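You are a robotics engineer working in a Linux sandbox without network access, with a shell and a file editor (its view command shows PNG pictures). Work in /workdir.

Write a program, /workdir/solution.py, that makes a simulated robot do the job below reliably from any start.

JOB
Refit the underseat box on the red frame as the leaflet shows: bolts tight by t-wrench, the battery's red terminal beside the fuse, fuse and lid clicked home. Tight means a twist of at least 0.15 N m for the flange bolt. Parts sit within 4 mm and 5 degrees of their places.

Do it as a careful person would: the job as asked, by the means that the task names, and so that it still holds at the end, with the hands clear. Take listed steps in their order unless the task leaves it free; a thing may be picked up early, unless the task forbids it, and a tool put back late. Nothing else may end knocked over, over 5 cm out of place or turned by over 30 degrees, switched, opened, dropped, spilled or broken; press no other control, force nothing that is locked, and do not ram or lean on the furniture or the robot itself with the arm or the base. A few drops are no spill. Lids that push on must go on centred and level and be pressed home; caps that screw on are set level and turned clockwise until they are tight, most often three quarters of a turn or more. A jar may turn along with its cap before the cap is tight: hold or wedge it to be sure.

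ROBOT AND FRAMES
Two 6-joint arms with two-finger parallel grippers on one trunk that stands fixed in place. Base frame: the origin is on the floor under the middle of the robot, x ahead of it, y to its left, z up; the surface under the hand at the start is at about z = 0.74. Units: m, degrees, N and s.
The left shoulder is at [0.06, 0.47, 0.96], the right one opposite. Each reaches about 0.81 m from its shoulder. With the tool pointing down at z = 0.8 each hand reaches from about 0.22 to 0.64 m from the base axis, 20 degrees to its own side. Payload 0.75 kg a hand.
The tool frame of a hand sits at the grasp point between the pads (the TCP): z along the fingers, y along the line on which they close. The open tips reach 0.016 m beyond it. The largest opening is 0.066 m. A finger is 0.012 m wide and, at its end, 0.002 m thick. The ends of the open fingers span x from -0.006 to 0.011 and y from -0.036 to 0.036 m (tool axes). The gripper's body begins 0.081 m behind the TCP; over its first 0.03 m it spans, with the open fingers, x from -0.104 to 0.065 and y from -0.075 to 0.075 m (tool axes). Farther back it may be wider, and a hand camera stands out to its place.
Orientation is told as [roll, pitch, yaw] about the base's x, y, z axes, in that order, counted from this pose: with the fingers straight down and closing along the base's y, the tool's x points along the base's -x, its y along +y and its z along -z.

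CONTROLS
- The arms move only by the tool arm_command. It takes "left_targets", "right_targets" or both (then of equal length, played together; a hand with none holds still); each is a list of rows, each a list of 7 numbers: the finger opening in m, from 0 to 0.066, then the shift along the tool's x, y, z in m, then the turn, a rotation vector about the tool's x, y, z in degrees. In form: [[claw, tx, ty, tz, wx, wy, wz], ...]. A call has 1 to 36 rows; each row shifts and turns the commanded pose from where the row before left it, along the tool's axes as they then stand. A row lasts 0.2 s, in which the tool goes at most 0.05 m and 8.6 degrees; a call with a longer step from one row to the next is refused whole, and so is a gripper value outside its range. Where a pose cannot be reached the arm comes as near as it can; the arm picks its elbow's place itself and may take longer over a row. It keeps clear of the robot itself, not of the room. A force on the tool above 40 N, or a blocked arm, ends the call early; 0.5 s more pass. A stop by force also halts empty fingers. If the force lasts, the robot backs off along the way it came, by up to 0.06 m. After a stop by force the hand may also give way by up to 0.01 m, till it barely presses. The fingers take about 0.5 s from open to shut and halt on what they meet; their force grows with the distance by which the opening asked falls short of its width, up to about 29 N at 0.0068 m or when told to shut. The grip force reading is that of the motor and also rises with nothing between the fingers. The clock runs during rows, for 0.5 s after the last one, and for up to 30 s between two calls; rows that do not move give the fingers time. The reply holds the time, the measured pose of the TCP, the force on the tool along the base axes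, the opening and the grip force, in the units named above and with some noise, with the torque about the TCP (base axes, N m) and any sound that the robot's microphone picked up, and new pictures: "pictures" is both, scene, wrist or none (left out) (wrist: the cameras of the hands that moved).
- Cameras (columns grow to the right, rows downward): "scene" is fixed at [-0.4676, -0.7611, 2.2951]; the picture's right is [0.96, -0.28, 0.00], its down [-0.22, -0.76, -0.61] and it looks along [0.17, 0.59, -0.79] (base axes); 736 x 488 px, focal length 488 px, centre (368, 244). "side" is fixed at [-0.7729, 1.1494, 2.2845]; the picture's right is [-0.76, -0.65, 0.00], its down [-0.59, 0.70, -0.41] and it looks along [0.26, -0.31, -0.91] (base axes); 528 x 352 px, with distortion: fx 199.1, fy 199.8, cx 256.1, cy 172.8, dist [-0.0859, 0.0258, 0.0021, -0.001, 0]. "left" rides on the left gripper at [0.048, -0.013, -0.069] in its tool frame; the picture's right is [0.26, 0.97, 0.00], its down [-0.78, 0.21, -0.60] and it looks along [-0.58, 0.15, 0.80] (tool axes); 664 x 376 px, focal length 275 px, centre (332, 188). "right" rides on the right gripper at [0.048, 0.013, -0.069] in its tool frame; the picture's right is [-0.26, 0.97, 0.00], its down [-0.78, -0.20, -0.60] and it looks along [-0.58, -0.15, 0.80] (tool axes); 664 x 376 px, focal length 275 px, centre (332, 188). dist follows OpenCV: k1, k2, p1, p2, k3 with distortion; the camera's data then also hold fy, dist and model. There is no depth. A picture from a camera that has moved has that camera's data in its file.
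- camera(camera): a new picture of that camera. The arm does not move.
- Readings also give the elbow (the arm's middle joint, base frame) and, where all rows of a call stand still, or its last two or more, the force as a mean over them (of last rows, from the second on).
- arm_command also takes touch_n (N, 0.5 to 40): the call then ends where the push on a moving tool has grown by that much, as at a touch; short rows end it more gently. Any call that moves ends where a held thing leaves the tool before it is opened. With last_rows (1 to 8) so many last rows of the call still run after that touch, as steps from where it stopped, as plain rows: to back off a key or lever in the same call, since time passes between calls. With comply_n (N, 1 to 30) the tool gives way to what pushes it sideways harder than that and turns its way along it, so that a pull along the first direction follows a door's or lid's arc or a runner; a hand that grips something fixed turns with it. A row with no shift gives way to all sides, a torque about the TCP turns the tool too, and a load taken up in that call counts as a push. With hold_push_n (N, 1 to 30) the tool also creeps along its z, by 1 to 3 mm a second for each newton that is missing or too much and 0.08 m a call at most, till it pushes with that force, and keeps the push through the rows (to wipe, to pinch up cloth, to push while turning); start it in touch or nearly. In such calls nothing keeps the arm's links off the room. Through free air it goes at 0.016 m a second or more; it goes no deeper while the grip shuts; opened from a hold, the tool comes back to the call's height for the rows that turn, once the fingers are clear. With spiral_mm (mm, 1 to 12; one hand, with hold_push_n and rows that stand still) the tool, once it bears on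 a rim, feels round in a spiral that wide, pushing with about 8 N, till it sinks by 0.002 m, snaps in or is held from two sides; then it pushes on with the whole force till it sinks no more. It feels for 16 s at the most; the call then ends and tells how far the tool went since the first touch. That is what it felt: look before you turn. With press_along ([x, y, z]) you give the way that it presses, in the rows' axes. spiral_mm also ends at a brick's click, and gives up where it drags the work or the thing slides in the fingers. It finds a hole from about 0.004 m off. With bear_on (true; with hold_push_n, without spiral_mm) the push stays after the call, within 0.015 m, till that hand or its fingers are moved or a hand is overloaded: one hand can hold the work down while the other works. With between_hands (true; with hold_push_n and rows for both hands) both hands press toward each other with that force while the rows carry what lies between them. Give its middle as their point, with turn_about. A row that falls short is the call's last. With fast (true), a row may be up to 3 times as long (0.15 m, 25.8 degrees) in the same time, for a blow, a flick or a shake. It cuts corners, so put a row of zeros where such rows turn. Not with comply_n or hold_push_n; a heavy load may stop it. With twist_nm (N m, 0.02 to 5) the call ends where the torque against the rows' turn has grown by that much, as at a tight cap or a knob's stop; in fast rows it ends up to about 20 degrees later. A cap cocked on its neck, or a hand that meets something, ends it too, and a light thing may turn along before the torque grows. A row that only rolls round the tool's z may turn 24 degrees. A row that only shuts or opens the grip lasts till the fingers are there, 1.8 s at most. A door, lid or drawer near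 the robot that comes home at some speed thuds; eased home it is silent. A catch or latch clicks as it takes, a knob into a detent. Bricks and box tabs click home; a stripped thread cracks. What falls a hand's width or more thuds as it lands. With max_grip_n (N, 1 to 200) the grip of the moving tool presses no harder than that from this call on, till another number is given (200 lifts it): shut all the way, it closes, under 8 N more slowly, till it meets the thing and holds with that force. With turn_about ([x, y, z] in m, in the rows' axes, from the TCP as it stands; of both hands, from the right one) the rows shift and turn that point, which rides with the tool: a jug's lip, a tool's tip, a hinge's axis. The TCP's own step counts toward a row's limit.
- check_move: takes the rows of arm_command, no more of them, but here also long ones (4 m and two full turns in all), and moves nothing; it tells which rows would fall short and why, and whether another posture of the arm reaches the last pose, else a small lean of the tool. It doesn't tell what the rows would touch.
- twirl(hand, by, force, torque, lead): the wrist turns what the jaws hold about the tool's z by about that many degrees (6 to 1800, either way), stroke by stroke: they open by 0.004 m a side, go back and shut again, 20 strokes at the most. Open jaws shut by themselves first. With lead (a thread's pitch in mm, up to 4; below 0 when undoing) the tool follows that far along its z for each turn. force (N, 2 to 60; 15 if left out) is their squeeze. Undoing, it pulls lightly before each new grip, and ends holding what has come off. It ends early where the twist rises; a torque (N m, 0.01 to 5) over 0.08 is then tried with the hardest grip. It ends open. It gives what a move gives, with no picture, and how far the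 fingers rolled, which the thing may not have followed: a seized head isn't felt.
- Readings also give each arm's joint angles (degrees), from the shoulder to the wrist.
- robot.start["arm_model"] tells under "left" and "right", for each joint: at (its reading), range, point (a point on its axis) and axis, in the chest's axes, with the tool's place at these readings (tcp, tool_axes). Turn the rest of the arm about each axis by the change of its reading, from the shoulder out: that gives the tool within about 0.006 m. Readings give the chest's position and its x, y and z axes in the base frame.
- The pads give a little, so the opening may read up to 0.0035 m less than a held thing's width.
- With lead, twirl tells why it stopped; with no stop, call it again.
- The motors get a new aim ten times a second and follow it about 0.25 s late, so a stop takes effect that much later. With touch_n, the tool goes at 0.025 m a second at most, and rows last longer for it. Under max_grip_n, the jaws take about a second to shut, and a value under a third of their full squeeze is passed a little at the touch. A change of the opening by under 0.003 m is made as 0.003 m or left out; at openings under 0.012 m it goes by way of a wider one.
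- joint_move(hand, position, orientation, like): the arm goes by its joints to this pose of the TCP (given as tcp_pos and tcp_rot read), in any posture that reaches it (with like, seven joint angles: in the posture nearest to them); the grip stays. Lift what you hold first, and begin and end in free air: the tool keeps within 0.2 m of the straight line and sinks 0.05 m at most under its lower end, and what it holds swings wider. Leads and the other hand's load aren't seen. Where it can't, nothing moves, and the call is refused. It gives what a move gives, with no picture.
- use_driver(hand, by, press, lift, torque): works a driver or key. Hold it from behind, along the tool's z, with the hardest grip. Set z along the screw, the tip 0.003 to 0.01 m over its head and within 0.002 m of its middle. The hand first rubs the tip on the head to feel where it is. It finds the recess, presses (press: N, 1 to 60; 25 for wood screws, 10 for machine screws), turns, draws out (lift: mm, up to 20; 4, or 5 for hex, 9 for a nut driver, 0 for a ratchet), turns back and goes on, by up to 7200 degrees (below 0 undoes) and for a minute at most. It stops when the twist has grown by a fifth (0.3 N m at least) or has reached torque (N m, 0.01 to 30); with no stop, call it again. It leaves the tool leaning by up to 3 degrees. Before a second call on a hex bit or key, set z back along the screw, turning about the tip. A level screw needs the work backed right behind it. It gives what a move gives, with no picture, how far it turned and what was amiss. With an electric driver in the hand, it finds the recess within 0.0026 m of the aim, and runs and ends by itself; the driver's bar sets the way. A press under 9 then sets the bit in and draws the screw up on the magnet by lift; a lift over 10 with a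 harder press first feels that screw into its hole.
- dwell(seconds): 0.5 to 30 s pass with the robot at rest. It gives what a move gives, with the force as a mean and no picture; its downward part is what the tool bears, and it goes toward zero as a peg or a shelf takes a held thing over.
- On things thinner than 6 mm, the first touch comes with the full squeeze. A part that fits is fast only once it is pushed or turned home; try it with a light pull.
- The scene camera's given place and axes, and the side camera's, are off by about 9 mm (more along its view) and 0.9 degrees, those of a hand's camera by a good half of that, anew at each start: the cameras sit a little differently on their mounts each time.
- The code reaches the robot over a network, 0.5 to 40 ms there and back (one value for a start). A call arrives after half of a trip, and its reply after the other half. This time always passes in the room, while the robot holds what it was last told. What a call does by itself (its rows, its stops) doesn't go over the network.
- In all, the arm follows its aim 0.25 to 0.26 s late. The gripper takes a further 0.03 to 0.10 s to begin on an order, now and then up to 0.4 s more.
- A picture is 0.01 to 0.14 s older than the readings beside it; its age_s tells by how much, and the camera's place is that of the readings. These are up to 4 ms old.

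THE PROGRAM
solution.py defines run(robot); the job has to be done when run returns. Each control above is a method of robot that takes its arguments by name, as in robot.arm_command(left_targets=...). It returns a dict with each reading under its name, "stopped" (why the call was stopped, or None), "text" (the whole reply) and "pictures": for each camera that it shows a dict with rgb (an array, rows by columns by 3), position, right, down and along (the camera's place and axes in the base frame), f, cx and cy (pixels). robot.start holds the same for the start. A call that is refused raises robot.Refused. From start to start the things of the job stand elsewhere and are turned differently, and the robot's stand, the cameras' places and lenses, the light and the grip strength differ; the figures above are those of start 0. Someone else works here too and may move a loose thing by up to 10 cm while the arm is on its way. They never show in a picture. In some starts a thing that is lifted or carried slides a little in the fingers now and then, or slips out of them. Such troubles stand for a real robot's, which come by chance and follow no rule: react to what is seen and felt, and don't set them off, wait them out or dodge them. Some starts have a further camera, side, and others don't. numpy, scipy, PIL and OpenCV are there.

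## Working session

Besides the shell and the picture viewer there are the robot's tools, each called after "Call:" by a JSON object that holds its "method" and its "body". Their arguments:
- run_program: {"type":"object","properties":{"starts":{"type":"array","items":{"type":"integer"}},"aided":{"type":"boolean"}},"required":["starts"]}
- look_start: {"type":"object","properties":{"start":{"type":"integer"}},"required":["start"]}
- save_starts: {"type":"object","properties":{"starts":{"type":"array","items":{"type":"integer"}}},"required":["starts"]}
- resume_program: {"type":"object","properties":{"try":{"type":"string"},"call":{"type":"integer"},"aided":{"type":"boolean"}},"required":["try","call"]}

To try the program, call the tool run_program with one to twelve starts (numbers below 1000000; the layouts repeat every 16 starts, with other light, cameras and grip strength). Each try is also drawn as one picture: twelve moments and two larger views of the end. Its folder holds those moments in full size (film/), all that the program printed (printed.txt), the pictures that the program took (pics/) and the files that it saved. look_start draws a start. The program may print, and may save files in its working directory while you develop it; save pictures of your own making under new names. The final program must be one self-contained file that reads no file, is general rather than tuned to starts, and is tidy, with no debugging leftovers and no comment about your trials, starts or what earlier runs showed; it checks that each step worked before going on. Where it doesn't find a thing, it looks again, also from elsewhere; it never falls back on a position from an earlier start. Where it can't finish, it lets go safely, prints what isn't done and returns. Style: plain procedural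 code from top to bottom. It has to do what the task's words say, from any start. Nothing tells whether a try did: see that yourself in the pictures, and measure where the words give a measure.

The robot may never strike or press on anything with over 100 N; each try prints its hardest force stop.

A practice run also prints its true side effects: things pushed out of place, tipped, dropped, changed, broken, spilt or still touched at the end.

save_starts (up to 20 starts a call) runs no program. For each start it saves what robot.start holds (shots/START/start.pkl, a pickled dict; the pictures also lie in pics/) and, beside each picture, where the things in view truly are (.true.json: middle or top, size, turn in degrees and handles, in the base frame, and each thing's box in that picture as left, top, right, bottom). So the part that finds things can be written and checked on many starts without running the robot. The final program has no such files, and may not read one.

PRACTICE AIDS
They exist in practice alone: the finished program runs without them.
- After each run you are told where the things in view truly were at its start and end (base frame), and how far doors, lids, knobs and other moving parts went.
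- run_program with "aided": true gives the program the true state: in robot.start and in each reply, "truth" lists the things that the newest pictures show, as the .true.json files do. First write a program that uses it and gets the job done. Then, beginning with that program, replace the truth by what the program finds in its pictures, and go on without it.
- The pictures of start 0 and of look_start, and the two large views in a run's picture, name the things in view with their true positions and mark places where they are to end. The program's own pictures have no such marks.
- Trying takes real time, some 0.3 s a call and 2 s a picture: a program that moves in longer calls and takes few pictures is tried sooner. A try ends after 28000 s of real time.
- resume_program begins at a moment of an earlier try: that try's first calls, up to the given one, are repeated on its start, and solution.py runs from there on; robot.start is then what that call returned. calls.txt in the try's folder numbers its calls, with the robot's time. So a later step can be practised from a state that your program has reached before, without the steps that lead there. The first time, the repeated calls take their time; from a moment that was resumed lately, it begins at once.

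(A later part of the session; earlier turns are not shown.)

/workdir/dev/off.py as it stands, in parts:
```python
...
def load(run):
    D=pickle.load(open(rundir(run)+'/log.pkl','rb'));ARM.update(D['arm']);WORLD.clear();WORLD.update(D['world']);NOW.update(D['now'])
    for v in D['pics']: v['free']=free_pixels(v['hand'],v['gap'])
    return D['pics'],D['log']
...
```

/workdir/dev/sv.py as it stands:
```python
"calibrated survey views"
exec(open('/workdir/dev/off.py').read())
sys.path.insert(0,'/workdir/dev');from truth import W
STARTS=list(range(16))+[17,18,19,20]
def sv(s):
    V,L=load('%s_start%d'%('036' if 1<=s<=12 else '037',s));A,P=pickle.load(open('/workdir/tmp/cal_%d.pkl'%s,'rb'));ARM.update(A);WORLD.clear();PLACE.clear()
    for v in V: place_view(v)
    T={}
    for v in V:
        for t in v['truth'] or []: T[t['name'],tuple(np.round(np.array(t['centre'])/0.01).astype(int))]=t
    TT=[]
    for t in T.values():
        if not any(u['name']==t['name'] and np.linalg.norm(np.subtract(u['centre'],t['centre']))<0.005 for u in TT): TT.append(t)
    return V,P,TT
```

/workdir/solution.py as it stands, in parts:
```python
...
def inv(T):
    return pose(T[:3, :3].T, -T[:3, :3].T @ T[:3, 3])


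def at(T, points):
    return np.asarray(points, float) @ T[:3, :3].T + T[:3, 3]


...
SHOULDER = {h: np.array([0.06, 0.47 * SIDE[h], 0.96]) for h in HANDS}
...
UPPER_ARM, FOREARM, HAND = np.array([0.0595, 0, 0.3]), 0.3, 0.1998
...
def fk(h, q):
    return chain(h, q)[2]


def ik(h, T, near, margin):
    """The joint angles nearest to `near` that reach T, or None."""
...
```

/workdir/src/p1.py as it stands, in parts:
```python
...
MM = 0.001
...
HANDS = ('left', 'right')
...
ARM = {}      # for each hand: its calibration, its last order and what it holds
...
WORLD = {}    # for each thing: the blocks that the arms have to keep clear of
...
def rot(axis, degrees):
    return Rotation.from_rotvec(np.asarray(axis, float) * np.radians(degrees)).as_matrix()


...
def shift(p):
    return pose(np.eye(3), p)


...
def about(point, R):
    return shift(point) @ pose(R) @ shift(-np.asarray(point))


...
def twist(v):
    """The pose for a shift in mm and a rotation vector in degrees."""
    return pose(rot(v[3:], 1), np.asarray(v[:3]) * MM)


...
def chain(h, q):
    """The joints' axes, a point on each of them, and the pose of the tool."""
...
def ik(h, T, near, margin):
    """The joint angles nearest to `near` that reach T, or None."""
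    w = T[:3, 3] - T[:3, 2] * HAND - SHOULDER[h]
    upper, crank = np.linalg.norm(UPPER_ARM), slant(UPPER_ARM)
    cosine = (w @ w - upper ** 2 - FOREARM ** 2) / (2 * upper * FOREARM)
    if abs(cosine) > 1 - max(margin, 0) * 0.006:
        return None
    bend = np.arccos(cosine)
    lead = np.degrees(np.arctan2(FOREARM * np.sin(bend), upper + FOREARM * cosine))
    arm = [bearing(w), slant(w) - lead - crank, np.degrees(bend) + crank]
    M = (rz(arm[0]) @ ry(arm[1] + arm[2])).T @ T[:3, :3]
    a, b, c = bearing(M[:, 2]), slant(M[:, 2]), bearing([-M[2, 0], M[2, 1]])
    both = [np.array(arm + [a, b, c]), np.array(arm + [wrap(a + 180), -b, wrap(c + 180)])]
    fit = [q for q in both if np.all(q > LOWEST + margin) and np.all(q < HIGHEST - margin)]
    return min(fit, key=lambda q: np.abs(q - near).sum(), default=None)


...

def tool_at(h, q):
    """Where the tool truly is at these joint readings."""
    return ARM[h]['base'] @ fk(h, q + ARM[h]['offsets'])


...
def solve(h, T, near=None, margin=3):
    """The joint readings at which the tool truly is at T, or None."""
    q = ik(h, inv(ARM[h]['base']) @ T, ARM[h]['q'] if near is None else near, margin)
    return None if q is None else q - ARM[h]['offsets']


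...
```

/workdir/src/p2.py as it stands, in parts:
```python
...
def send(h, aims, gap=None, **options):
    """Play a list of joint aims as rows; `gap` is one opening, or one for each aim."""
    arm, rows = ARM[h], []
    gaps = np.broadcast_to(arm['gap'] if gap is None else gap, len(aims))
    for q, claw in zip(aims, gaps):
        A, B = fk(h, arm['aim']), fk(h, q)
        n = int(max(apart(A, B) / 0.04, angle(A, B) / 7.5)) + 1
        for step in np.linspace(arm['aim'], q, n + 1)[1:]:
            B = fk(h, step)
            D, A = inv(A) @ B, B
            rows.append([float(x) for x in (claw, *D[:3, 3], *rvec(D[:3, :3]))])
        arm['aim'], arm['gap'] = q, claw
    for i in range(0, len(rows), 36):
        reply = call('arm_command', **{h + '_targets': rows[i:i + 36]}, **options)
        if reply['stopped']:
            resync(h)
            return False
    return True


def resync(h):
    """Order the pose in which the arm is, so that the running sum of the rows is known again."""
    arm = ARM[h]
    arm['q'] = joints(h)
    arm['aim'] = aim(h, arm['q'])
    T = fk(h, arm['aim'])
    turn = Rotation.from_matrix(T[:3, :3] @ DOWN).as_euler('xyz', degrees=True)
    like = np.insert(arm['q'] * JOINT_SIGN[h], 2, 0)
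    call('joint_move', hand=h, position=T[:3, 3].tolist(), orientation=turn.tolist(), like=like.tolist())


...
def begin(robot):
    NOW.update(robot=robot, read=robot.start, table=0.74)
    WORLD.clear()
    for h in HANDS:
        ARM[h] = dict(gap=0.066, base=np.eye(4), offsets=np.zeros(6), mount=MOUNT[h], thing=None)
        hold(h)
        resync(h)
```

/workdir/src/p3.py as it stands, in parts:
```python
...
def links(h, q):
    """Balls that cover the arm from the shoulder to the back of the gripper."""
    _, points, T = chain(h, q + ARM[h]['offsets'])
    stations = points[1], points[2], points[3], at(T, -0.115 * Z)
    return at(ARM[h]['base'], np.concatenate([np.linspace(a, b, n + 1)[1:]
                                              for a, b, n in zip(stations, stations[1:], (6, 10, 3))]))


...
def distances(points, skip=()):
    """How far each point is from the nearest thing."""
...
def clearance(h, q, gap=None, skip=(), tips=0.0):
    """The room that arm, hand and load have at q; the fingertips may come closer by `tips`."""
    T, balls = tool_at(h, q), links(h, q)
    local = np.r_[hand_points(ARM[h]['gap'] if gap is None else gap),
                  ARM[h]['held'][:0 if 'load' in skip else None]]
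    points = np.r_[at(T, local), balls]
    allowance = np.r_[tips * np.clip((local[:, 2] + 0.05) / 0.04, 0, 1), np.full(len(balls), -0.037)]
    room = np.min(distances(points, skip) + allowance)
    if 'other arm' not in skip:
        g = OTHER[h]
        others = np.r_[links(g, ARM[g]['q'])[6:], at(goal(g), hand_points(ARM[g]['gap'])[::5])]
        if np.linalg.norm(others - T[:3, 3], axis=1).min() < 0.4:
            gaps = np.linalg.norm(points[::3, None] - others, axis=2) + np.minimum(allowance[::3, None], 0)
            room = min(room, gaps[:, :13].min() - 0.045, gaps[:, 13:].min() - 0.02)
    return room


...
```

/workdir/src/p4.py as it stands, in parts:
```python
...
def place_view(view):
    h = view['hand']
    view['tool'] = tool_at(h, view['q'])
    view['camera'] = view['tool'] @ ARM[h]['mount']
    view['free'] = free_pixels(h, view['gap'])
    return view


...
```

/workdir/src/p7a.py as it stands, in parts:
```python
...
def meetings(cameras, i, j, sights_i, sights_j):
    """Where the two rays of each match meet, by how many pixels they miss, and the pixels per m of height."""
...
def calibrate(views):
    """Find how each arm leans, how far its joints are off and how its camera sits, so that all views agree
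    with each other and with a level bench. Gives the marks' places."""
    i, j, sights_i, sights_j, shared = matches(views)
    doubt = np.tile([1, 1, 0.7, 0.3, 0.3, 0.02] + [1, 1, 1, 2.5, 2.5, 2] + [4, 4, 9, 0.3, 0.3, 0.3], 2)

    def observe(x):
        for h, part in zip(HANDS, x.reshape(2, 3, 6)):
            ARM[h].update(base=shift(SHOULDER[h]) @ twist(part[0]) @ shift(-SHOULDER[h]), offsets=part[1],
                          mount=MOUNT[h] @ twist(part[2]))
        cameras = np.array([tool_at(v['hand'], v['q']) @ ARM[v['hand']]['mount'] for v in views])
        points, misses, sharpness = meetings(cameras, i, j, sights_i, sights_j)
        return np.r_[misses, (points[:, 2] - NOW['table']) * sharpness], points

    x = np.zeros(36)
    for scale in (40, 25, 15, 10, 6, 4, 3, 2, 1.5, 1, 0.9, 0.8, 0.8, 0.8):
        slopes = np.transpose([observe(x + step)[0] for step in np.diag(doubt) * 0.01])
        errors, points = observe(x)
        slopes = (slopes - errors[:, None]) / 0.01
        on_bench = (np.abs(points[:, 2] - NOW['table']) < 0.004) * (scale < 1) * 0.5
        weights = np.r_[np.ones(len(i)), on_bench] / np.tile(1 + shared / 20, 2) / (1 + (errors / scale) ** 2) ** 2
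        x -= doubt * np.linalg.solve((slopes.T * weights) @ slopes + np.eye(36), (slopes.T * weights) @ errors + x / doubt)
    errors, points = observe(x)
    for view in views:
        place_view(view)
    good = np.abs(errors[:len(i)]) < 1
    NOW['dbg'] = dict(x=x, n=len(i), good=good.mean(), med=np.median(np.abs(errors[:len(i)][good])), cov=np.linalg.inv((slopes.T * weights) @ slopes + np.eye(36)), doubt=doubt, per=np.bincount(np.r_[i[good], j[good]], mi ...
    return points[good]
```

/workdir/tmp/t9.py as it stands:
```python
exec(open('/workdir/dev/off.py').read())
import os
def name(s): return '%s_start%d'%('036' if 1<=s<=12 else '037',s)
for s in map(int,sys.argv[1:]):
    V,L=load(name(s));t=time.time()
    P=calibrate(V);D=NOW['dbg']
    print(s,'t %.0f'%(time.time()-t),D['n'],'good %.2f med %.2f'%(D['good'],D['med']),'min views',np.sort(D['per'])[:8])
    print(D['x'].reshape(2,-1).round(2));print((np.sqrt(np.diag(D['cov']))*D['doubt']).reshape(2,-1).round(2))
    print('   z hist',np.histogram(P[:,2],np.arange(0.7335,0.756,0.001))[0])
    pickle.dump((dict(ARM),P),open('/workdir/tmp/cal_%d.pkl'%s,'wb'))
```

```bash
cd /workdir; export OMP_NUM_THREADS=1; cat > tmp/t17.py <<'E'
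exec(open('/workdir/dev/sv.py').read())
import os
def model(v,p):
    h,q=v['hand'],v['q']
    S=shift(SHOULDER[h]);pre=S@twist(p[3])@inv(S)
    q2=ik(h,pre@v['fk']@twist(p[4]),q,-50) if np.any(p[3]) or np.any(p[4]) else q
    if q2 is None: q2=q
    T=fk(h,q2+p[1])
    return S@twist(p[0])@inv(S)@T@MOUNT[h]@twist(p[2])
for s in map(int,sys.argv[1:]):
    V,P,T=sv(s)
    for v in V: v['fk']=fk(v['hand'],v['q']);v['r']=np.hypot(*(at(v['fk'],-HAND*Z)-SHOULDER[v['hand']])[:2])
    r=np.array([v['r'] for v in V]);print(s,(r*1000).round())
    i,j,a,b,n=pickle.load(open('/workdir/tmp/match_%d.pkl'%s,'rb'));k=(r[i]>0.14)&(r[j]>0.14);I0,J0,A0,B0=i,j,a,b;i,j,a,b,n=i[k],j[k],a[k],b[k],n[k];N=len(i)
    def cams(x): x=x.reshape(2,6,6);return np.array([model(v,x[int(v['hand']=='right')]) for v in V])
    def obs(x):
        p,m,sh=meetings(cams(x),i,j,a,b);return np.r_[m,(p[:,2]-0.74)*sh],p
    o=[1,1,1,2.5,2.5,2];m=[4,4,9,.3,.3,.3];z=[1e-4]*6;pre6=[15,15,15,1,1,1];t3=[8,8,8,1e-4,1e-4,1e-4];al=[1]+z[1:];base=[2,2,1,.3,.3,.02]
    for tag,d in(('base',base+o+m+z+z+z),('tilt+pre3',[1e-4]*3+[.3,.3,1e-4]+o+m+[12,12,3,1e-4,1e-4,1e-4]+z+z),('pre6',z+o+m+[12,12,3,.5,.5,.5]+z+z)):
        d=np.tile(d,2);x=np.zeros(72);use=np.flatnonzero(d>1e-3)
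        for sc in(40,25,15,10,6,4,3,2,1.5,1,.9,.8,.8,.8):
            e,p=obs(x);J=np.transpose([obs(x+st)[0]-e for st in (np.diag(d)*0.01)[use]])/0.01
            w=np.r_[np.ones(N),(np.abs(p[:,2]-0.74)<0.004)*(sc<1)*0.5]/np.tile(1+n/20,2)/(1+(e/sc)**2)**2
            x[use]-=d[use]*np.linalg.solve((J.T*w)@J+np.eye(len(use)),(J.T*w)@e+x[use]/d[use])
        e,p=obs(x);e=e[:N];print(s,tag,'cost %.1f'%np.sum(e**2/(1+(e/.8)**2)/(1+n/20)),np.percentile(np.abs(e),[25,50,75]).round(3),flush=True)
        for rr in x[use].reshape(2,-1): print('      ',rr.round(2))
        e=meetings(cams(x),I0,J0,A0,B0)[1]
        print('   per view',np.array([np.median(np.abs(e[(I0==k)|(J0==k)])) if np.any((I0==k)|(J0==k)) else -1 for k in range(len(V))]).round(1))
E
(python tmp/t17.py 10 13 > tmp/o1.txt &  python tmp/t17.py 9 5 > tmp/o2.txt; wait); cat tmp/o1.txt tmp/o2.txt
```

```text
10 [526. 425. 234.  34. 242. 449. 346.  19. 204. 512. 235. 483. 534. 492. 467. 356. 202. 178. 361. 460. 336. 184. 437. 157. 318. 129. 225. 380. 429. 508. 549. 457. 540. 481. 312. 443. 521. 404. 217.
 290.]
10 base cost 1117.9 [0.195 0.461 1.396]
       [-1.05  0.61  0.8   0.15  0.28 -0.   -1.83 -0.14 -0.28  1.17 -5.61  2.24 -1.02  1.08  6.62 -0.12 -0.18 -0.07]
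       [ 1.05 -0.61 -0.    0.14  0.03 -0.   -2.48 -0.2   0.33  2.74  1.73  4.71  1.69  1.3   8.54  0.08  0.14  0.23]
   per view [ 0.5  0.6  0.5  1.6  0.5  0.4  1.  22.4  4.3  2.2  0.5  0.4  0.5  0.5  0.4  0.4  1.   0.4  0.5  0.4  0.4  0.4  0.6  0.4  0.6  0.5  0.3  0.4  0.3  0.4  0.4  0.4  0.5  0.4  0.4  0.4  0.3  0.5  0.4
  0.4]
10 tilt+pre3 cost 980.3 [0.151 0.348 0.995]
       [ -0.04   0.14  -0.4    0.16  -0.4    1.21  -5.56   2.29  -1.17   0.96   6.52  -0.11  -0.14  -0.03 -18.08  -0.38   0.89]
       [ 0.07  0.   -1.1  -0.31  0.47  2.76  1.71  4.77  1.86  1.22  8.73  0.08  0.15  0.23  6.72 -1.51  0.72]
   per view [ 0.3  0.4  0.4  0.9  0.4  0.3  0.3 30.5  4.8  1.   0.4  0.4  0.4  0.4  0.3  0.4  0.5  0.3  0.3  0.4  0.3  0.3  0.5  0.4  0.5  0.3  0.3  0.3  0.3  0.3  0.3  0.3  0.4  0.3  0.3  0.4  0.3  0.4  0.3
  0.3]
10 pre6 cost 975.0 [0.149 0.343 0.975]
       [ -0.23   0.08  -0.38   1.21  -5.55   2.3   -1.03   1.18   6.53  -0.08  -0.15  -0.04 -19.62  -1.49   0.81  -0.11   0.43  -0.06]
       [-0.77 -0.28  0.49  2.76  1.7   4.78  1.93  1.23  8.7   0.08  0.14  0.23  6.79 -2.9   1.26  0.03  0.13 -0.19]
   per view [ 0.3  0.4  0.4  1.7  0.3  0.3  0.3 29.9  5.2  0.9  0.4  0.4  0.4  0.4  0.4  0.4  0.5  0.3  0.4  0.4  0.3  0.3  0.5  0.3  0.5  0.3  0.3  0.3  0.3  0.3  0.3  0.3  0.4  0.3  0.3  0.4  0.3  0.4  0.3
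  0.3]
13 [186. 294.  92. 278. 467. 453. 490. 508. 323. 233. 546. 493. 288. 433. 182. 371. 263. 129. 461. 488. 335. 184. 439. 157. 316. 129. 227. 378. 431. 505. 548. 457. 538. 481. 314. 441. 523. 404. 220.
 290.]
13 base cost 834.6 [0.119 0.274 0.64 ]
       [ 0.23  2.66 -0.47 -0.22  0.    0.    1.49 -0.15  0.06 -4.99 -0.69  1.09  3.35  0.28  3.24 -0.57 -0.13 -0.08]
       [-0.23 -2.66 -0.26  0.07 -0.13 -0.   -0.56  0.19 -0.2   1.38  0.12  2.05 -1.2  -4.2  -0.64 -0.18  0.09  0.13]
   per view [0.3 0.3 0.5 0.3 0.3 0.3 0.3 0.3 0.3 0.3 0.3 0.3 0.3 0.2 0.3 0.2 0.2 0.2 0.3 0.3 0.2 0.3 0.3 0.3 0.4 0.3 0.3 0.3 0.4 0.3 0.3 0.2 0.3 0.3 0.3 0.4 0.2 0.3 0.3 0.3]
13 tilt+pre3 cost 823.0 [0.114 0.264 0.63 ]
       [-0.29  0.03  1.43 -0.17  0.15 -4.96 -0.7   1.13  3.36  0.23  3.1  -0.58 -0.12 -0.08 -1.    4.79 -0.24]
       [ 0.08 -0.12 -0.59  0.21 -0.21  1.38  0.11  2.05 -1.21 -4.23 -0.63 -0.18  0.09  0.13 -2.59 -0.52 -0.05]
   per view [0.3 0.3 0.3 0.2 0.3 0.2 0.3 0.2 0.3 0.2 0.3 0.3 0.3 0.2 0.3 0.2 0.2 0.2 0.2 0.2 0.2 0.3 0.3 0.3 0.4 0.3 0.3 0.3 0.4 0.3 0.3 0.2 0.3 0.2 0.3 0.4 0.2 0.3 0.3 0.3]
13 pre6 cost 822.9 [0.114 0.264 0.632]
       [ 1.17 -0.16  0.17 -4.96 -0.7   1.13  3.34  0.23  3.07 -0.58 -0.12 -0.08 -0.97  4.53 -0.35 -0.3   0.03  0.29]
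       [-0.45  0.21 -0.21  1.37  0.11  2.05 -1.21 -4.22 -0.63 -0.18  0.09  0.13 -2.03 -0.66 -0.11  0.08 -0.13 -0.11]
   per view [0.3 0.3 0.3 0.2 0.3 0.2 0.3 0.2 0.3 0.3 0.3 0.3 0.3 0.2 0.4 0.2 0.2 0.3 0.2 0.2 0.2 0.3 0.3 0.3 0.4 0.3 0.3 0.3 0.4 0.3 0.3 0.2 0.3 0.2 0.3 0.4 0.2 0.3 0.3 0.3]
9 [485. 448. 322. 324.  35. 211. 369. 242. 517. 509. 332.  18. 500. 397. 183. 263. 130. 342. 512. 468. 335. 184. 437. 158. 316. 129. 227. 378. 430. 507. 550. 458. 539. 484. 312. 443. 524. 401. 220.
 289.]
9 base cost 749.1 [0.133 0.305 0.739]
       [ 0.42  1.65 -0.05  0.05 -0.07  0.    0.95  0.3  -0.42 -0.74  3.36  2.54  1.27  0.2   2.18  0.44  0.02  0.08]
       [-0.42 -1.65 -0.77  0.03  0.15  0.    0.78  0.31 -0.89  0.45 -0.26 -3.57 -0.21  1.98  2.19 -0.25 -0.13 -0.2 ]
   per view [0.4 0.4 0.4 0.3 0.6 0.3 0.4 0.4 0.7 0.3 0.3 9.1 0.4 0.3 0.4 0.5 0.4 0.3 0.3 0.3 0.3 0.3 0.3 0.3 0.3 0.3 0.2 0.3 0.2 0.3 0.2 0.3 0.3 0.3 0.3 0.3 0.3 0.3 0.2 0.3]
9 tilt+pre3 cost 735.4 [0.125 0.293 0.713]
       [ 0.02 -0.14  0.57  0.37 -0.41 -0.74  3.36  2.54  1.21  0.16  2.16  0.46  0.02  0.08  8.35  1.2   0.17]
       [ 0.05  0.11  0.38  0.3  -0.89  0.45 -0.25 -3.57 -0.18  1.96  2.18 -0.25 -0.14 -0.2   0.6  -2.21 -1.35]
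   per view [0.3 0.4 0.4 0.3 0.4 0.3 0.4 0.3 0.6 0.3 0.3 5.6 0.3 0.3 0.3 0.3 0.3 0.4 0.3 0.3 0.3 0.3 0.3 0.3 0.3 0.3 0.2 0.3 0.2 0.3 0.2 0.3 0.3 0.3 0.3 0.3 0.3 0.3 0.2 0.3]
9 pre6 cost 735.0 [0.124 0.292 0.712]
       [ 0.44  0.39 -0.41 -0.74  3.35  2.54  1.18  0.16  2.17  0.45  0.02  0.08  9.    1.46  0.06  0.01 -0.18  0.11]
       [ 0.29  0.29 -0.88  0.46 -0.25 -3.57 -0.18  1.98  2.17 -0.25 -0.14 -0.2   1.16 -1.94 -1.4   0.05  0.1   0.07]
   per view [0.3 0.4 0.4 0.3 0.4 0.3 0.4 0.3 0.6 0.3 0.3 5.5 0.3 0.3 0.3 0.3 0.3 0.4 0.3 0.3 0.3 0.3 0.3 0.3 0.3 0.3 0.2 0.3 0.2 0.3 0.2 0.3 0.3 0.3 0.3 0.3 0.3 0.3 0.2 0.3]
5 [498. 451. 253. 382. 517. 456. 298.  92. 239. 322. 514. 244. 494. 336. 179. 222. 275. 239. 462. 533. 335. 185. 438. 157. 317. 128. 226. 378. 430. 506. 549. 459. 541. 483. 313. 441. 523. 404. 221.
 290.]
5 base cost 772.0 [0.117 0.262 0.559]
       [ 0.08 -2.32 -0.26  0.21  0.6  -0.   -0.78 -0.56 -0.14  2.76  2.04  3.73  1.69  1.71 -2.98 -0.32 -0.09  0.03]
       [-0.08  2.32  0.55 -0.08 -0.46  0.    1.12  0.64  0.04 -3.29  0.65  2.29  3.14  1.49 -4.77  0.23 -0.17 -0.08]
   per view [0.3 0.4 0.2 0.2 0.3 0.2 0.2 0.2 0.3 0.3 0.3 0.2 0.2 0.2 0.2 0.3 0.2 0.3 0.3 0.3 0.3 0.3 0.3 0.3 0.3 0.4 0.3 0.3 0.3 0.3 0.3 0.3 0.3 0.3 0.4 0.3 0.3 0.3 0.4 0.3]
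5 tilt+pre3 cost 743.0 [0.099 0.231 0.534]
       [ 0.15  0.6  -1.05 -0.48 -0.18  2.81  2.05  3.76  1.7   1.83 -3.36 -0.3  -0.08  0.03  7.5  -2.04 -0.01]
       [-0.13 -0.44  0.83  0.61  0.1  -3.3   0.62  2.28  3.08  1.32 -4.68  0.22 -0.17 -0.08  2.64  3.16  1.56]
   per view [0.3 0.3 0.2 0.2 0.3 0.2 0.2 0.3 0.2 0.2 0.2 0.2 0.2 0.2 0.2 0.2 0.2 0.2 0.2 0.3 0.3 0.3 0.3 0.3 0.3 0.3 0.3 0.3 0.3 0.3 0.3 0.3 0.3 0.3 0.4 0.3 0.3 0.3 0.3 0.3]
5 pre6 cost 740.5 [0.097 0.228 0.53 ]
       [-0.73 -0.49 -0.17  2.82  2.05  3.76  1.72  1.8  -3.43 -0.3  -0.09  0.03  6.27 -2.51 -0.01  0.15  0.58 -0.18]
       [ 0.75  0.58  0.13 -3.29  0.62  2.28  3.1   1.28 -4.68  0.21 -0.17 -0.08  3.39  2.81  1.18 -0.14 -0.5   0.19]
   per view [0.2 0.3 0.2 0.2 0.3 0.2 0.2 0.3 0.2 0.2 0.2 0.2 0.2 0.2 0.2 0.2 0.2 0.2 0.2 0.3 0.3 0.3 0.3 0.3 0.3 0.3 0.3 0.3 0.3 0.3 0.3 0.3 0.3 0.3 0.4 0.3 0.3 0.3 0.3 0.3]
```

```bash
cd /workdir; export OMP_NUM_THREADS=1; python - <<'E'
import re
def sub(f,a,b):
    s=open(f).read();assert s.count(a)==1,(f,a,s.count(a));open(f,'w').write(s.replace(a,b))
sub('src/p1.py','''    if abs(cosine) > 1 - max(margin, 0) * 0.006:
        return None
    bend = np.arccos(cosine)
''','''    if abs(cosine) > 1 - margin * 0.006:
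        return None
    bend = np.arccos(min(cosine, 1))
''')
sub('src/p1.py','''def tool_at(h, q):
    """Where the tool truly is at these joint readings."""
    return ARM[h]['base'] @ fk(h, q + ARM[h]['offsets'])
''','''def actual(h, q):
    """The true joint angles at these readings: the pose that is read is shifted, and the joints' zeros are off."""
    return ik(h, shift(ARM[h]['bias']) @ fk(h, q), q, -90) + ARM[h]['offsets']


def tool_at(h, q):
    """Where the tool truly is at these joint readings."""
    return ARM[h]['base'] @ fk(h, actual(h, q))
''')
sub('src/p1.py','''    q = ik(h, inv(ARM[h]['base']) @ T, ARM[h]['q'] if near is None else near, margin)
    return None if q is None else q - ARM[h]['offsets']
''','''    arm = ARM[h]
    q = ik(h, inv(arm['base']) @ T, arm['q'] if near is None else near, margin)
    return None if q is None else ik(h, shift(-arm['bias']) @ fk(h, q - arm['offsets']), q, 0.5)
''')
sub('src/p2.py',"base=np.eye(4), offsets","base=np.eye(4), bias=np.zeros(3), offsets")
sub('src/p2.py',"""        if reply['stopped']:
""","""        if reply['stopped'] or 'out of reach' in reply['text']:
""")
sub('src/p3.py',"chain(h, q + ARM[h]['offsets'])","chain(h, actual(h, q))")
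sub('src/p3.py',"""    room = np.min(distances(points, skip) + allowance)
""","""    own = np.r_[points[:len(local)], balls[15:16] * [1, 1, 0]] - SHOULDER[h]
    own[:, 2] = np.maximum(own[:, 2], 0)
    room = min(np.min(distances(points, skip) + allowance), np.linalg.norm(own, axis=1).min() - 0.11)
""")
sub('src/p7a.py',"np.tile([1, 1, 0.7, 0.3, 0.3, 0.02]","np.tile([12, 12, 3, 0.3, 0.3, 0.02]")
sub('src/p7a.py',"""            ARM[h].update(base=shift(SHOULDER[h]) @ twist(part[0]) @ shift(-SHOULDER[h]), offsets=part[1],
""","""            ARM[h].update(bias=part[0, :3] * MM, base=about(SHOULDER[h], rot(part[0, 3:], 1)), offsets=part[1],
""")
sub('tmp/t9.py',"V,L=load(name(s));t=time.time()","V,L=load(name(s));t=time.time();V=[v for v in V if np.hypot(*(at(fk(v['hand'],v['q']),-HAND*Z)-SHOULDER[v['hand']])[:2])>0.12]")
sub('dev/sv.py',"    for v in V: place_view(v)\n","    V=[v for v in V if np.hypot(*(at(fk(v['hand'],v['q']),-HAND*Z)-SHOULDER[v['hand']])[:2])>0.12]\n    for v in V: place_view(v)\n")
sub('dev/off.py',"ARM.update(D['arm']);WORLD","ARM.update(D['arm']);[ARM[h].setdefault('bias',np.zeros(3)) for h in HANDS];WORLD")
E
grep -h "out of reach" runs/03[67]*/printed.txt | head -5; grep -h "robot's body" runs/03[67]*/printed.txt | head -3
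(python tmp/t9.py 0 1 2 3 4 5 6 7 8 9 > tmp/o1.txt &  python tmp/t9.py 10 11 12 13 14 15 17 18 19 20 > tmp/o2.txt; wait); grep -A2 "good" tmp/o1.txt tmp/o2.txt | cut -c 1-200
```

```text
   [6 arm_command] left hand out of reach, approached as far as the arm can: row 6 (row 6: the arm would meet the robot's body; short by 0.006 m and 0.0 degrees)
   [18 arm_command] left hand out of reach, approached as far as the arm can: row 14 (row 14: the arm would meet the robot's body; short by 0.007 m and 1.0 degrees)
   [18 arm_command] left hand out of reach, approached as far as the arm can: row 11 (row 11: the arm would meet the robot's body; short by 0.006 m and 2.0 degrees)
   [36 arm_command] left hand out of reach, approached as far as the arm can: row 7 (row 7: the arm would meet the robot's body; short by 0.009 m and 3.0 degrees)
   [44 arm_command] left hand out of reach, approached as far as the arm can: row 3 (row 3: the arm can't take that pose from this posture; short by 0.004 m and 2.0 degrees)
   [6 arm_command] left hand out of reach, approached as far as the arm can: row 6 (row 6: the arm would meet the robot's body; short by 0.006 m and 0.0 degrees)
   [18 arm_command] left hand out of reach, approached as far as the arm can: row 14 (row 14: the arm would meet the robot's body; short by 0.007 m and 1.0 degrees)
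   [18 arm_command] left hand out of reach, approached as far as the arm can: row 11 (row 11: the arm would meet the robot's body; short by 0.006 m and 2.0 degrees)
tmp/o1.txt:0 t 26 11872 good 0.78 med 0.23 min views [139 188 197 237 241 276 300 327]
tmp/o1.txt-[[-2.31 -2.92 -0.21 -0.08  0.18  0.    0.49 -0.2   0.02 -1.12 -0.69 -0.7  -5.51 -0.12  0.94 -0.12  0.21  0.17]
tmp/o1.txt- [ 5.74 -4.76 -0.37  0.12 -0.01 -0.   -0.62 -0.15  0.13  2.28  0.8   0.24 -2.21  5.49  6.41 -0.5  -0.02  0.  ]]
--
tmp/o1.txt:1 t 28 23170 good 0.86 med 0.19 min views [217 258 455 473 477 493 514 531]
tmp/o1.txt-[[-7.52 -1.45  2.07  0.13 -0.08 -0.   -0.41  0.3   0.26  1.61 -2.13 -1.32  0.57  2.67 -0.62  0.07 -0.4  -0.33]
tmp/o1.txt- [-4.23  0.46  2.1   0.06 -0.39  0.    0.18  0.61  0.2  -0.45 -1.25  2.04 -0.46  1.68 -2.86  0.55 -0.2  -0.09]]
--
tmp/o1.txt:2 t 24 24374 good 0.89 med 0.16 min views [252 305 412 471 578 608 627 685]
tmp/o1.txt-[[ 2.58 -0.91  0.78 -0.06 -0.2   0.    0.27  0.11  0.3  -0.5   0.57  1.18 -0.79  1.69 -3.59  0.26 -0.04  0.01]
tmp/o1.txt- [ 5.32 -0.09 -0.85 -0.09  0.18  0.    0.32  0.14 -0.6  -0.95  2.5  -0.38  0.74 -1.41 17.18  0.05 -0.25 -0.2 ]]
--
tmp/o1.txt:3 t 29 12269 good 0.77 med 0.23 min views [118 132 182 187 200 213 243 265]
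tmp/o1.txt-[[-1.77 -0.96 -0.34 -0.03  0.01 -0.   -0.85 -0.05  0.24  1.98 -0.6  -1.25  2.35  5.79  1.76 -0.05 -0.29 -0.26]
tmp/o1.txt- [-5.85  0.96 -0.29 -0.13  0.2   0.    0.33  0.19 -0.44 -1.49 -0.03  1.29 -5.28 -2.08 -0.08  0.24 -0.29 -0.14]]
--
tmp/o1.txt:4 t 26 21020 good 0.88 med 0.20 min views [243 259 344 425 526 571 598 666]
tmp/o1.txt-[[ 2.05 -3.41  0.45  0.32 -0.15 -0.   -1.49  0.06  0.16  4.22 -0.04 -3.45  0.57  3.9   2.16 -0.01  0.25  0.09]
tmp/o1.txt- [ 0.87  1.73 -1.56  0.01  0.25  0.    0.12 -0.27 -0.1  -1.19  1.48 -2.63  2.12  1.65 -7.64 -0.18  0.12  0.01]]
--
tmp/o1.txt:5 t 22 14618 good 0.85 med 0.19 min views [ 90 118 151 196 205 219 224 224]
tmp/o1.txt-[[ 7.43 -1.66  0.03  0.15  0.59 -0.   -1.08 -0.49 -0.18  2.81  2.05  3.75  1.68  1.77 -3.36 -0.3  -0.08  0.03]
tmp/o1.txt- [ 2.02  3.53  1.56 -0.13 -0.44  0.    0.79  0.57  0.13 -3.3   0.61  2.27  3.08  1.29 -4.56  0.22 -0.17 -0.08]]
--
tmp/o1.txt:6 t 22 14190 good 0.81 med 0.25 min views [ 45 123 133 193 247 259 305 383]
tmp/o1.txt-[[ 11.    -4.68  -1.14   0.08   0.74  -0.    -0.86  -0.86   0.05   0.86  -1.25  -0.07  -1.78  -2.88  16.35  -0.18   0.04   0.04]
tmp/o1.txt- [  5.28  -0.63   0.4   -0.29  -0.28   0.     0.33   0.52  -0.55  -3.24   1.05   0.16   1.74  -2.44 -12.09  -0.17  -0.16  -0.12]]
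--
tmp/o1.txt:7 t 29 16916 good 0.81 med 0.23 min views [155 208 227 245 283 354 400 421]
tmp/o1.txt-[[-3.71 -0.69  1.67  0.24 -0.09 -0.   -0.9  -0.07  0.59  2.09 -2.09  2.02 -1.03  3.95 -6.49 -0.31  0.19  0.2 ]
tmp/o1.txt- [-8.44  3.05  1.19 -0.22 -0.02  0.    0.64  0.14 -0.03 -2.79 -1.43  0.04 -1.51  0.88 10.38 -0.21  0.21  0.16]]
--
tmp/o1.txt:8 t 21 17200 good 0.86 med 0.19 min views [186 264 420 473 481 485 514 523]
tmp/o1.txt-[[-3.31  2.01  0.28 -0.13 -0.09  0.    0.43  0.11  0.05 -1.29 -1.18 -0.53  3.03 -0.66  5.34  0.15 -0.14 -0.14]
tmp/o1.txt- [13.15  0.13  0.33  0.03  0.04 -0.   -0.58  0.   -0.    1.56  3.67  0.49  5.57 -0.53 -4.87 -0.34  0.01 -0.01]]
--
tmp/o1.txt:9 t 22 11890 good 0.81 med 0.22 min views [115 138 194 213 233 299 311 313]
tmp/o1.txt-[[ 8.32  0.82 -0.04  0.03 -0.14  0.    0.54  0.36 -0.41 -0.74  3.37  2.54  1.19  0.18  2.05  0.46  0.02  0.08]
tmp/o1.txt- [-0.14 -2.26 -1.18  0.04  0.11  0.    0.32  0.28 -0.87  0.46 -0.26 -3.57 -0.13  1.86  2.23 -0.26 -0.14 -0.2 ]]
--
tmp/o2.txt:10 t 20 12416 good 0.75 med 0.23 min views [ 12  50  69 192 193 211 233 235]
tmp/o2.txt-[[-18.02  -0.56   0.92  -0.02   0.13  -0.    -0.4    0.16  -0.38   1.22  -5.55   2.28  -1.1    1.08   6.58  -0.11  -0.16  -0.04]
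tmp/o2.txt- [  6.81  -1.44   0.5    0.09  -0.01  -0.    -1.1   -0.29   0.47   2.75   1.7    4.77   1.86   1.29   8.71   0.09   0.15   0.23]]
--
tmp/o2.txt:11 t 28 15980 good 0.80 med 0.21 min views [ 66 100 141 218 242 260 282 295]
tmp/o2.txt-[[ 5.42  1.14  0.03 -0.09 -0.3  -0.   -0.39  0.36  0.05 -0.05 -0.06 -2.53 -0.17  1.77 10.62  0.39  0.08 -0.01]
tmp/o2.txt- [ 0.41  3.89  1.47 -0.31 -0.1   0.    1.    0.08  0.34 -4.31 -0.15 -0.69 -2.45  1.95 -8.72 -0.3   0.15  0.11]]
--
tmp/o2.txt:12 t 20 16022 good 0.83 med 0.19 min views [150 188 237 242 328 340 404 410]
tmp/o2.txt-[[ 2.19 -0.23 -1.04 -0.1   0.11  0.    0.21 -0.02 -0.24 -0.99  1.1  -0.07  1.94 -6.03  2.75  0.07  0.16  0.1 ]
tmp/o2.txt- [ 2.52 -2.49 -0.08  0.19 -0.07 -0.   -0.47  0.02  0.1   1.18  1.19 -2.02 -2.38  1.47 -4.85  0.16 -0.18 -0.17]]
--
tmp/o2.txt:13 t 26 15046 good 0.83 med 0.20 min views [128 221 233 238 265 346 383 404]
tmp/o2.txt-[[-1.92  4.35 -0.13 -0.31  0.03  0.    1.47 -0.13  0.13 -4.96 -0.71  1.14  3.44  0.25  3.14 -0.57 -0.13 -0.08]
tmp/o2.txt- [-2.64 -0.9   0.02  0.06 -0.1  -0.   -0.55  0.2  -0.21  1.37  0.12  2.04 -1.26 -4.12 -0.65 -0.17  0.09  0.14]]
--
tmp/o2.txt:14 t 22 17843 good 0.87 med 0.18 min views [133 147 151 169 234 269 273 300]
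tmp/o2.txt-[[ 1.73 -0.76 -0.12  0.06  0.17 -0.   -0.61  0.02 -0.25  0.87 -0.34 -1.41  2.72 -4.06  4.3   0.13  0.22  0.11]
tmp/o2.txt- [-4.38 -0.79  0.61  0.01 -0.04 -0.   -0.66 -0.09  0.3   0.95 -1.25  3.24 -2.71  0.35  9.78  0.35 -0.39 -0.18]]
--
tmp/o2.txt:15 t 21 14599 good 0.85 med 0.18 min views [ 76  99 103 197 198 231 235 258]
tmp/o2.txt-[[ -4.12 -12.9    1.73   0.03   0.08  -0.    -0.32   0.48  -0.13   0.55  -0.58   1.42   4.52  -0.59   1.29  -0.35  -0.4   -0.29]
tmp/o2.txt- [ -3.39 -12.15   1.73   0.09   0.12   0.     0.13   0.46   0.07  -0.78  -0.08  -2.67   3.58  -0.47  -5.55  -0.47   0.29   0.12]]
--
tmp/o2.txt:17 t 21 13557 good 0.80 med 0.22 min views [ 97 108 153 191 204 221 268 286]
tmp/o2.txt-[[-7.78  0.47  2.65  0.06  0.36 -0.   -0.32  0.36  0.27  1.56 -2.12 -1.88 -0.57 -9.32  3.83 -0.48 -0.09 -0.11]
tmp/o2.txt- [-2.91  3.39  5.4  -0.07  0.28  0.    0.21  0.62  0.22 -0.43 -1.25  1.92 -0.29 -4.45  8.99 -0.23 -0.11 -0.02]]
--
tmp/o2.txt:18 t 30 24649 good 0.86 med 0.21 min views [315 386 444 462 534 630 681 709]
tmp/o2.txt-[[ 2.61  1.    0.75 -0.1  -0.17  0.    0.24  0.12  0.26 -0.5   0.62  1.24 -0.53  3.11 16.09  0.34  0.    0.04]
tmp/o2.txt- [ 5.78  1.76 -0.84 -0.14  0.19  0.    0.31  0.05 -0.5  -0.93  2.5  -0.36  0.79 -0.96 -2.84  0.29  0.23  0.15]]
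--
tmp/o2.txt:19 t 27 14365 good 0.79 med 0.23 min views [119 137 192 242 251 286 318 356]
tmp/o2.txt-[[-2.52  1.65  0.37  0.07 -0.06 -0.   -0.69  0.01  0.17  1.98 -0.59 -1.22 -0.19 -1.81 -7.66  0.05 -0.07 -0.08]
tmp/o2.txt- [-3.25  3.46 -0.2  -0.13  0.15  0.    0.52  0.12 -0.39 -1.46 -0.04  0.94  1.57 -0.33  4.53 -0.34  0.18  0.15]]
--
tmp/o2.txt:20 t 19 15405 good 0.87 med 0.20 min views [118 176 249 378 445 451 481 536]
tmp/o2.txt-[[ 3.21 -3.43  0.18  0.3  -0.17 -0.   -1.3   0.1   0.11  4.24 -0.05 -3.49 -4.64 -1.15 11.09 -0.02  0.08 -0.01]
tmp/o2.txt- [ 5.03  1.74 -1.09  0.02  0.19  0.    0.32 -0.1  -0.24 -1.23  1.49 -2.73 -0.39 -4.29 15.29  0.2  -0.16 -0.19]]
```

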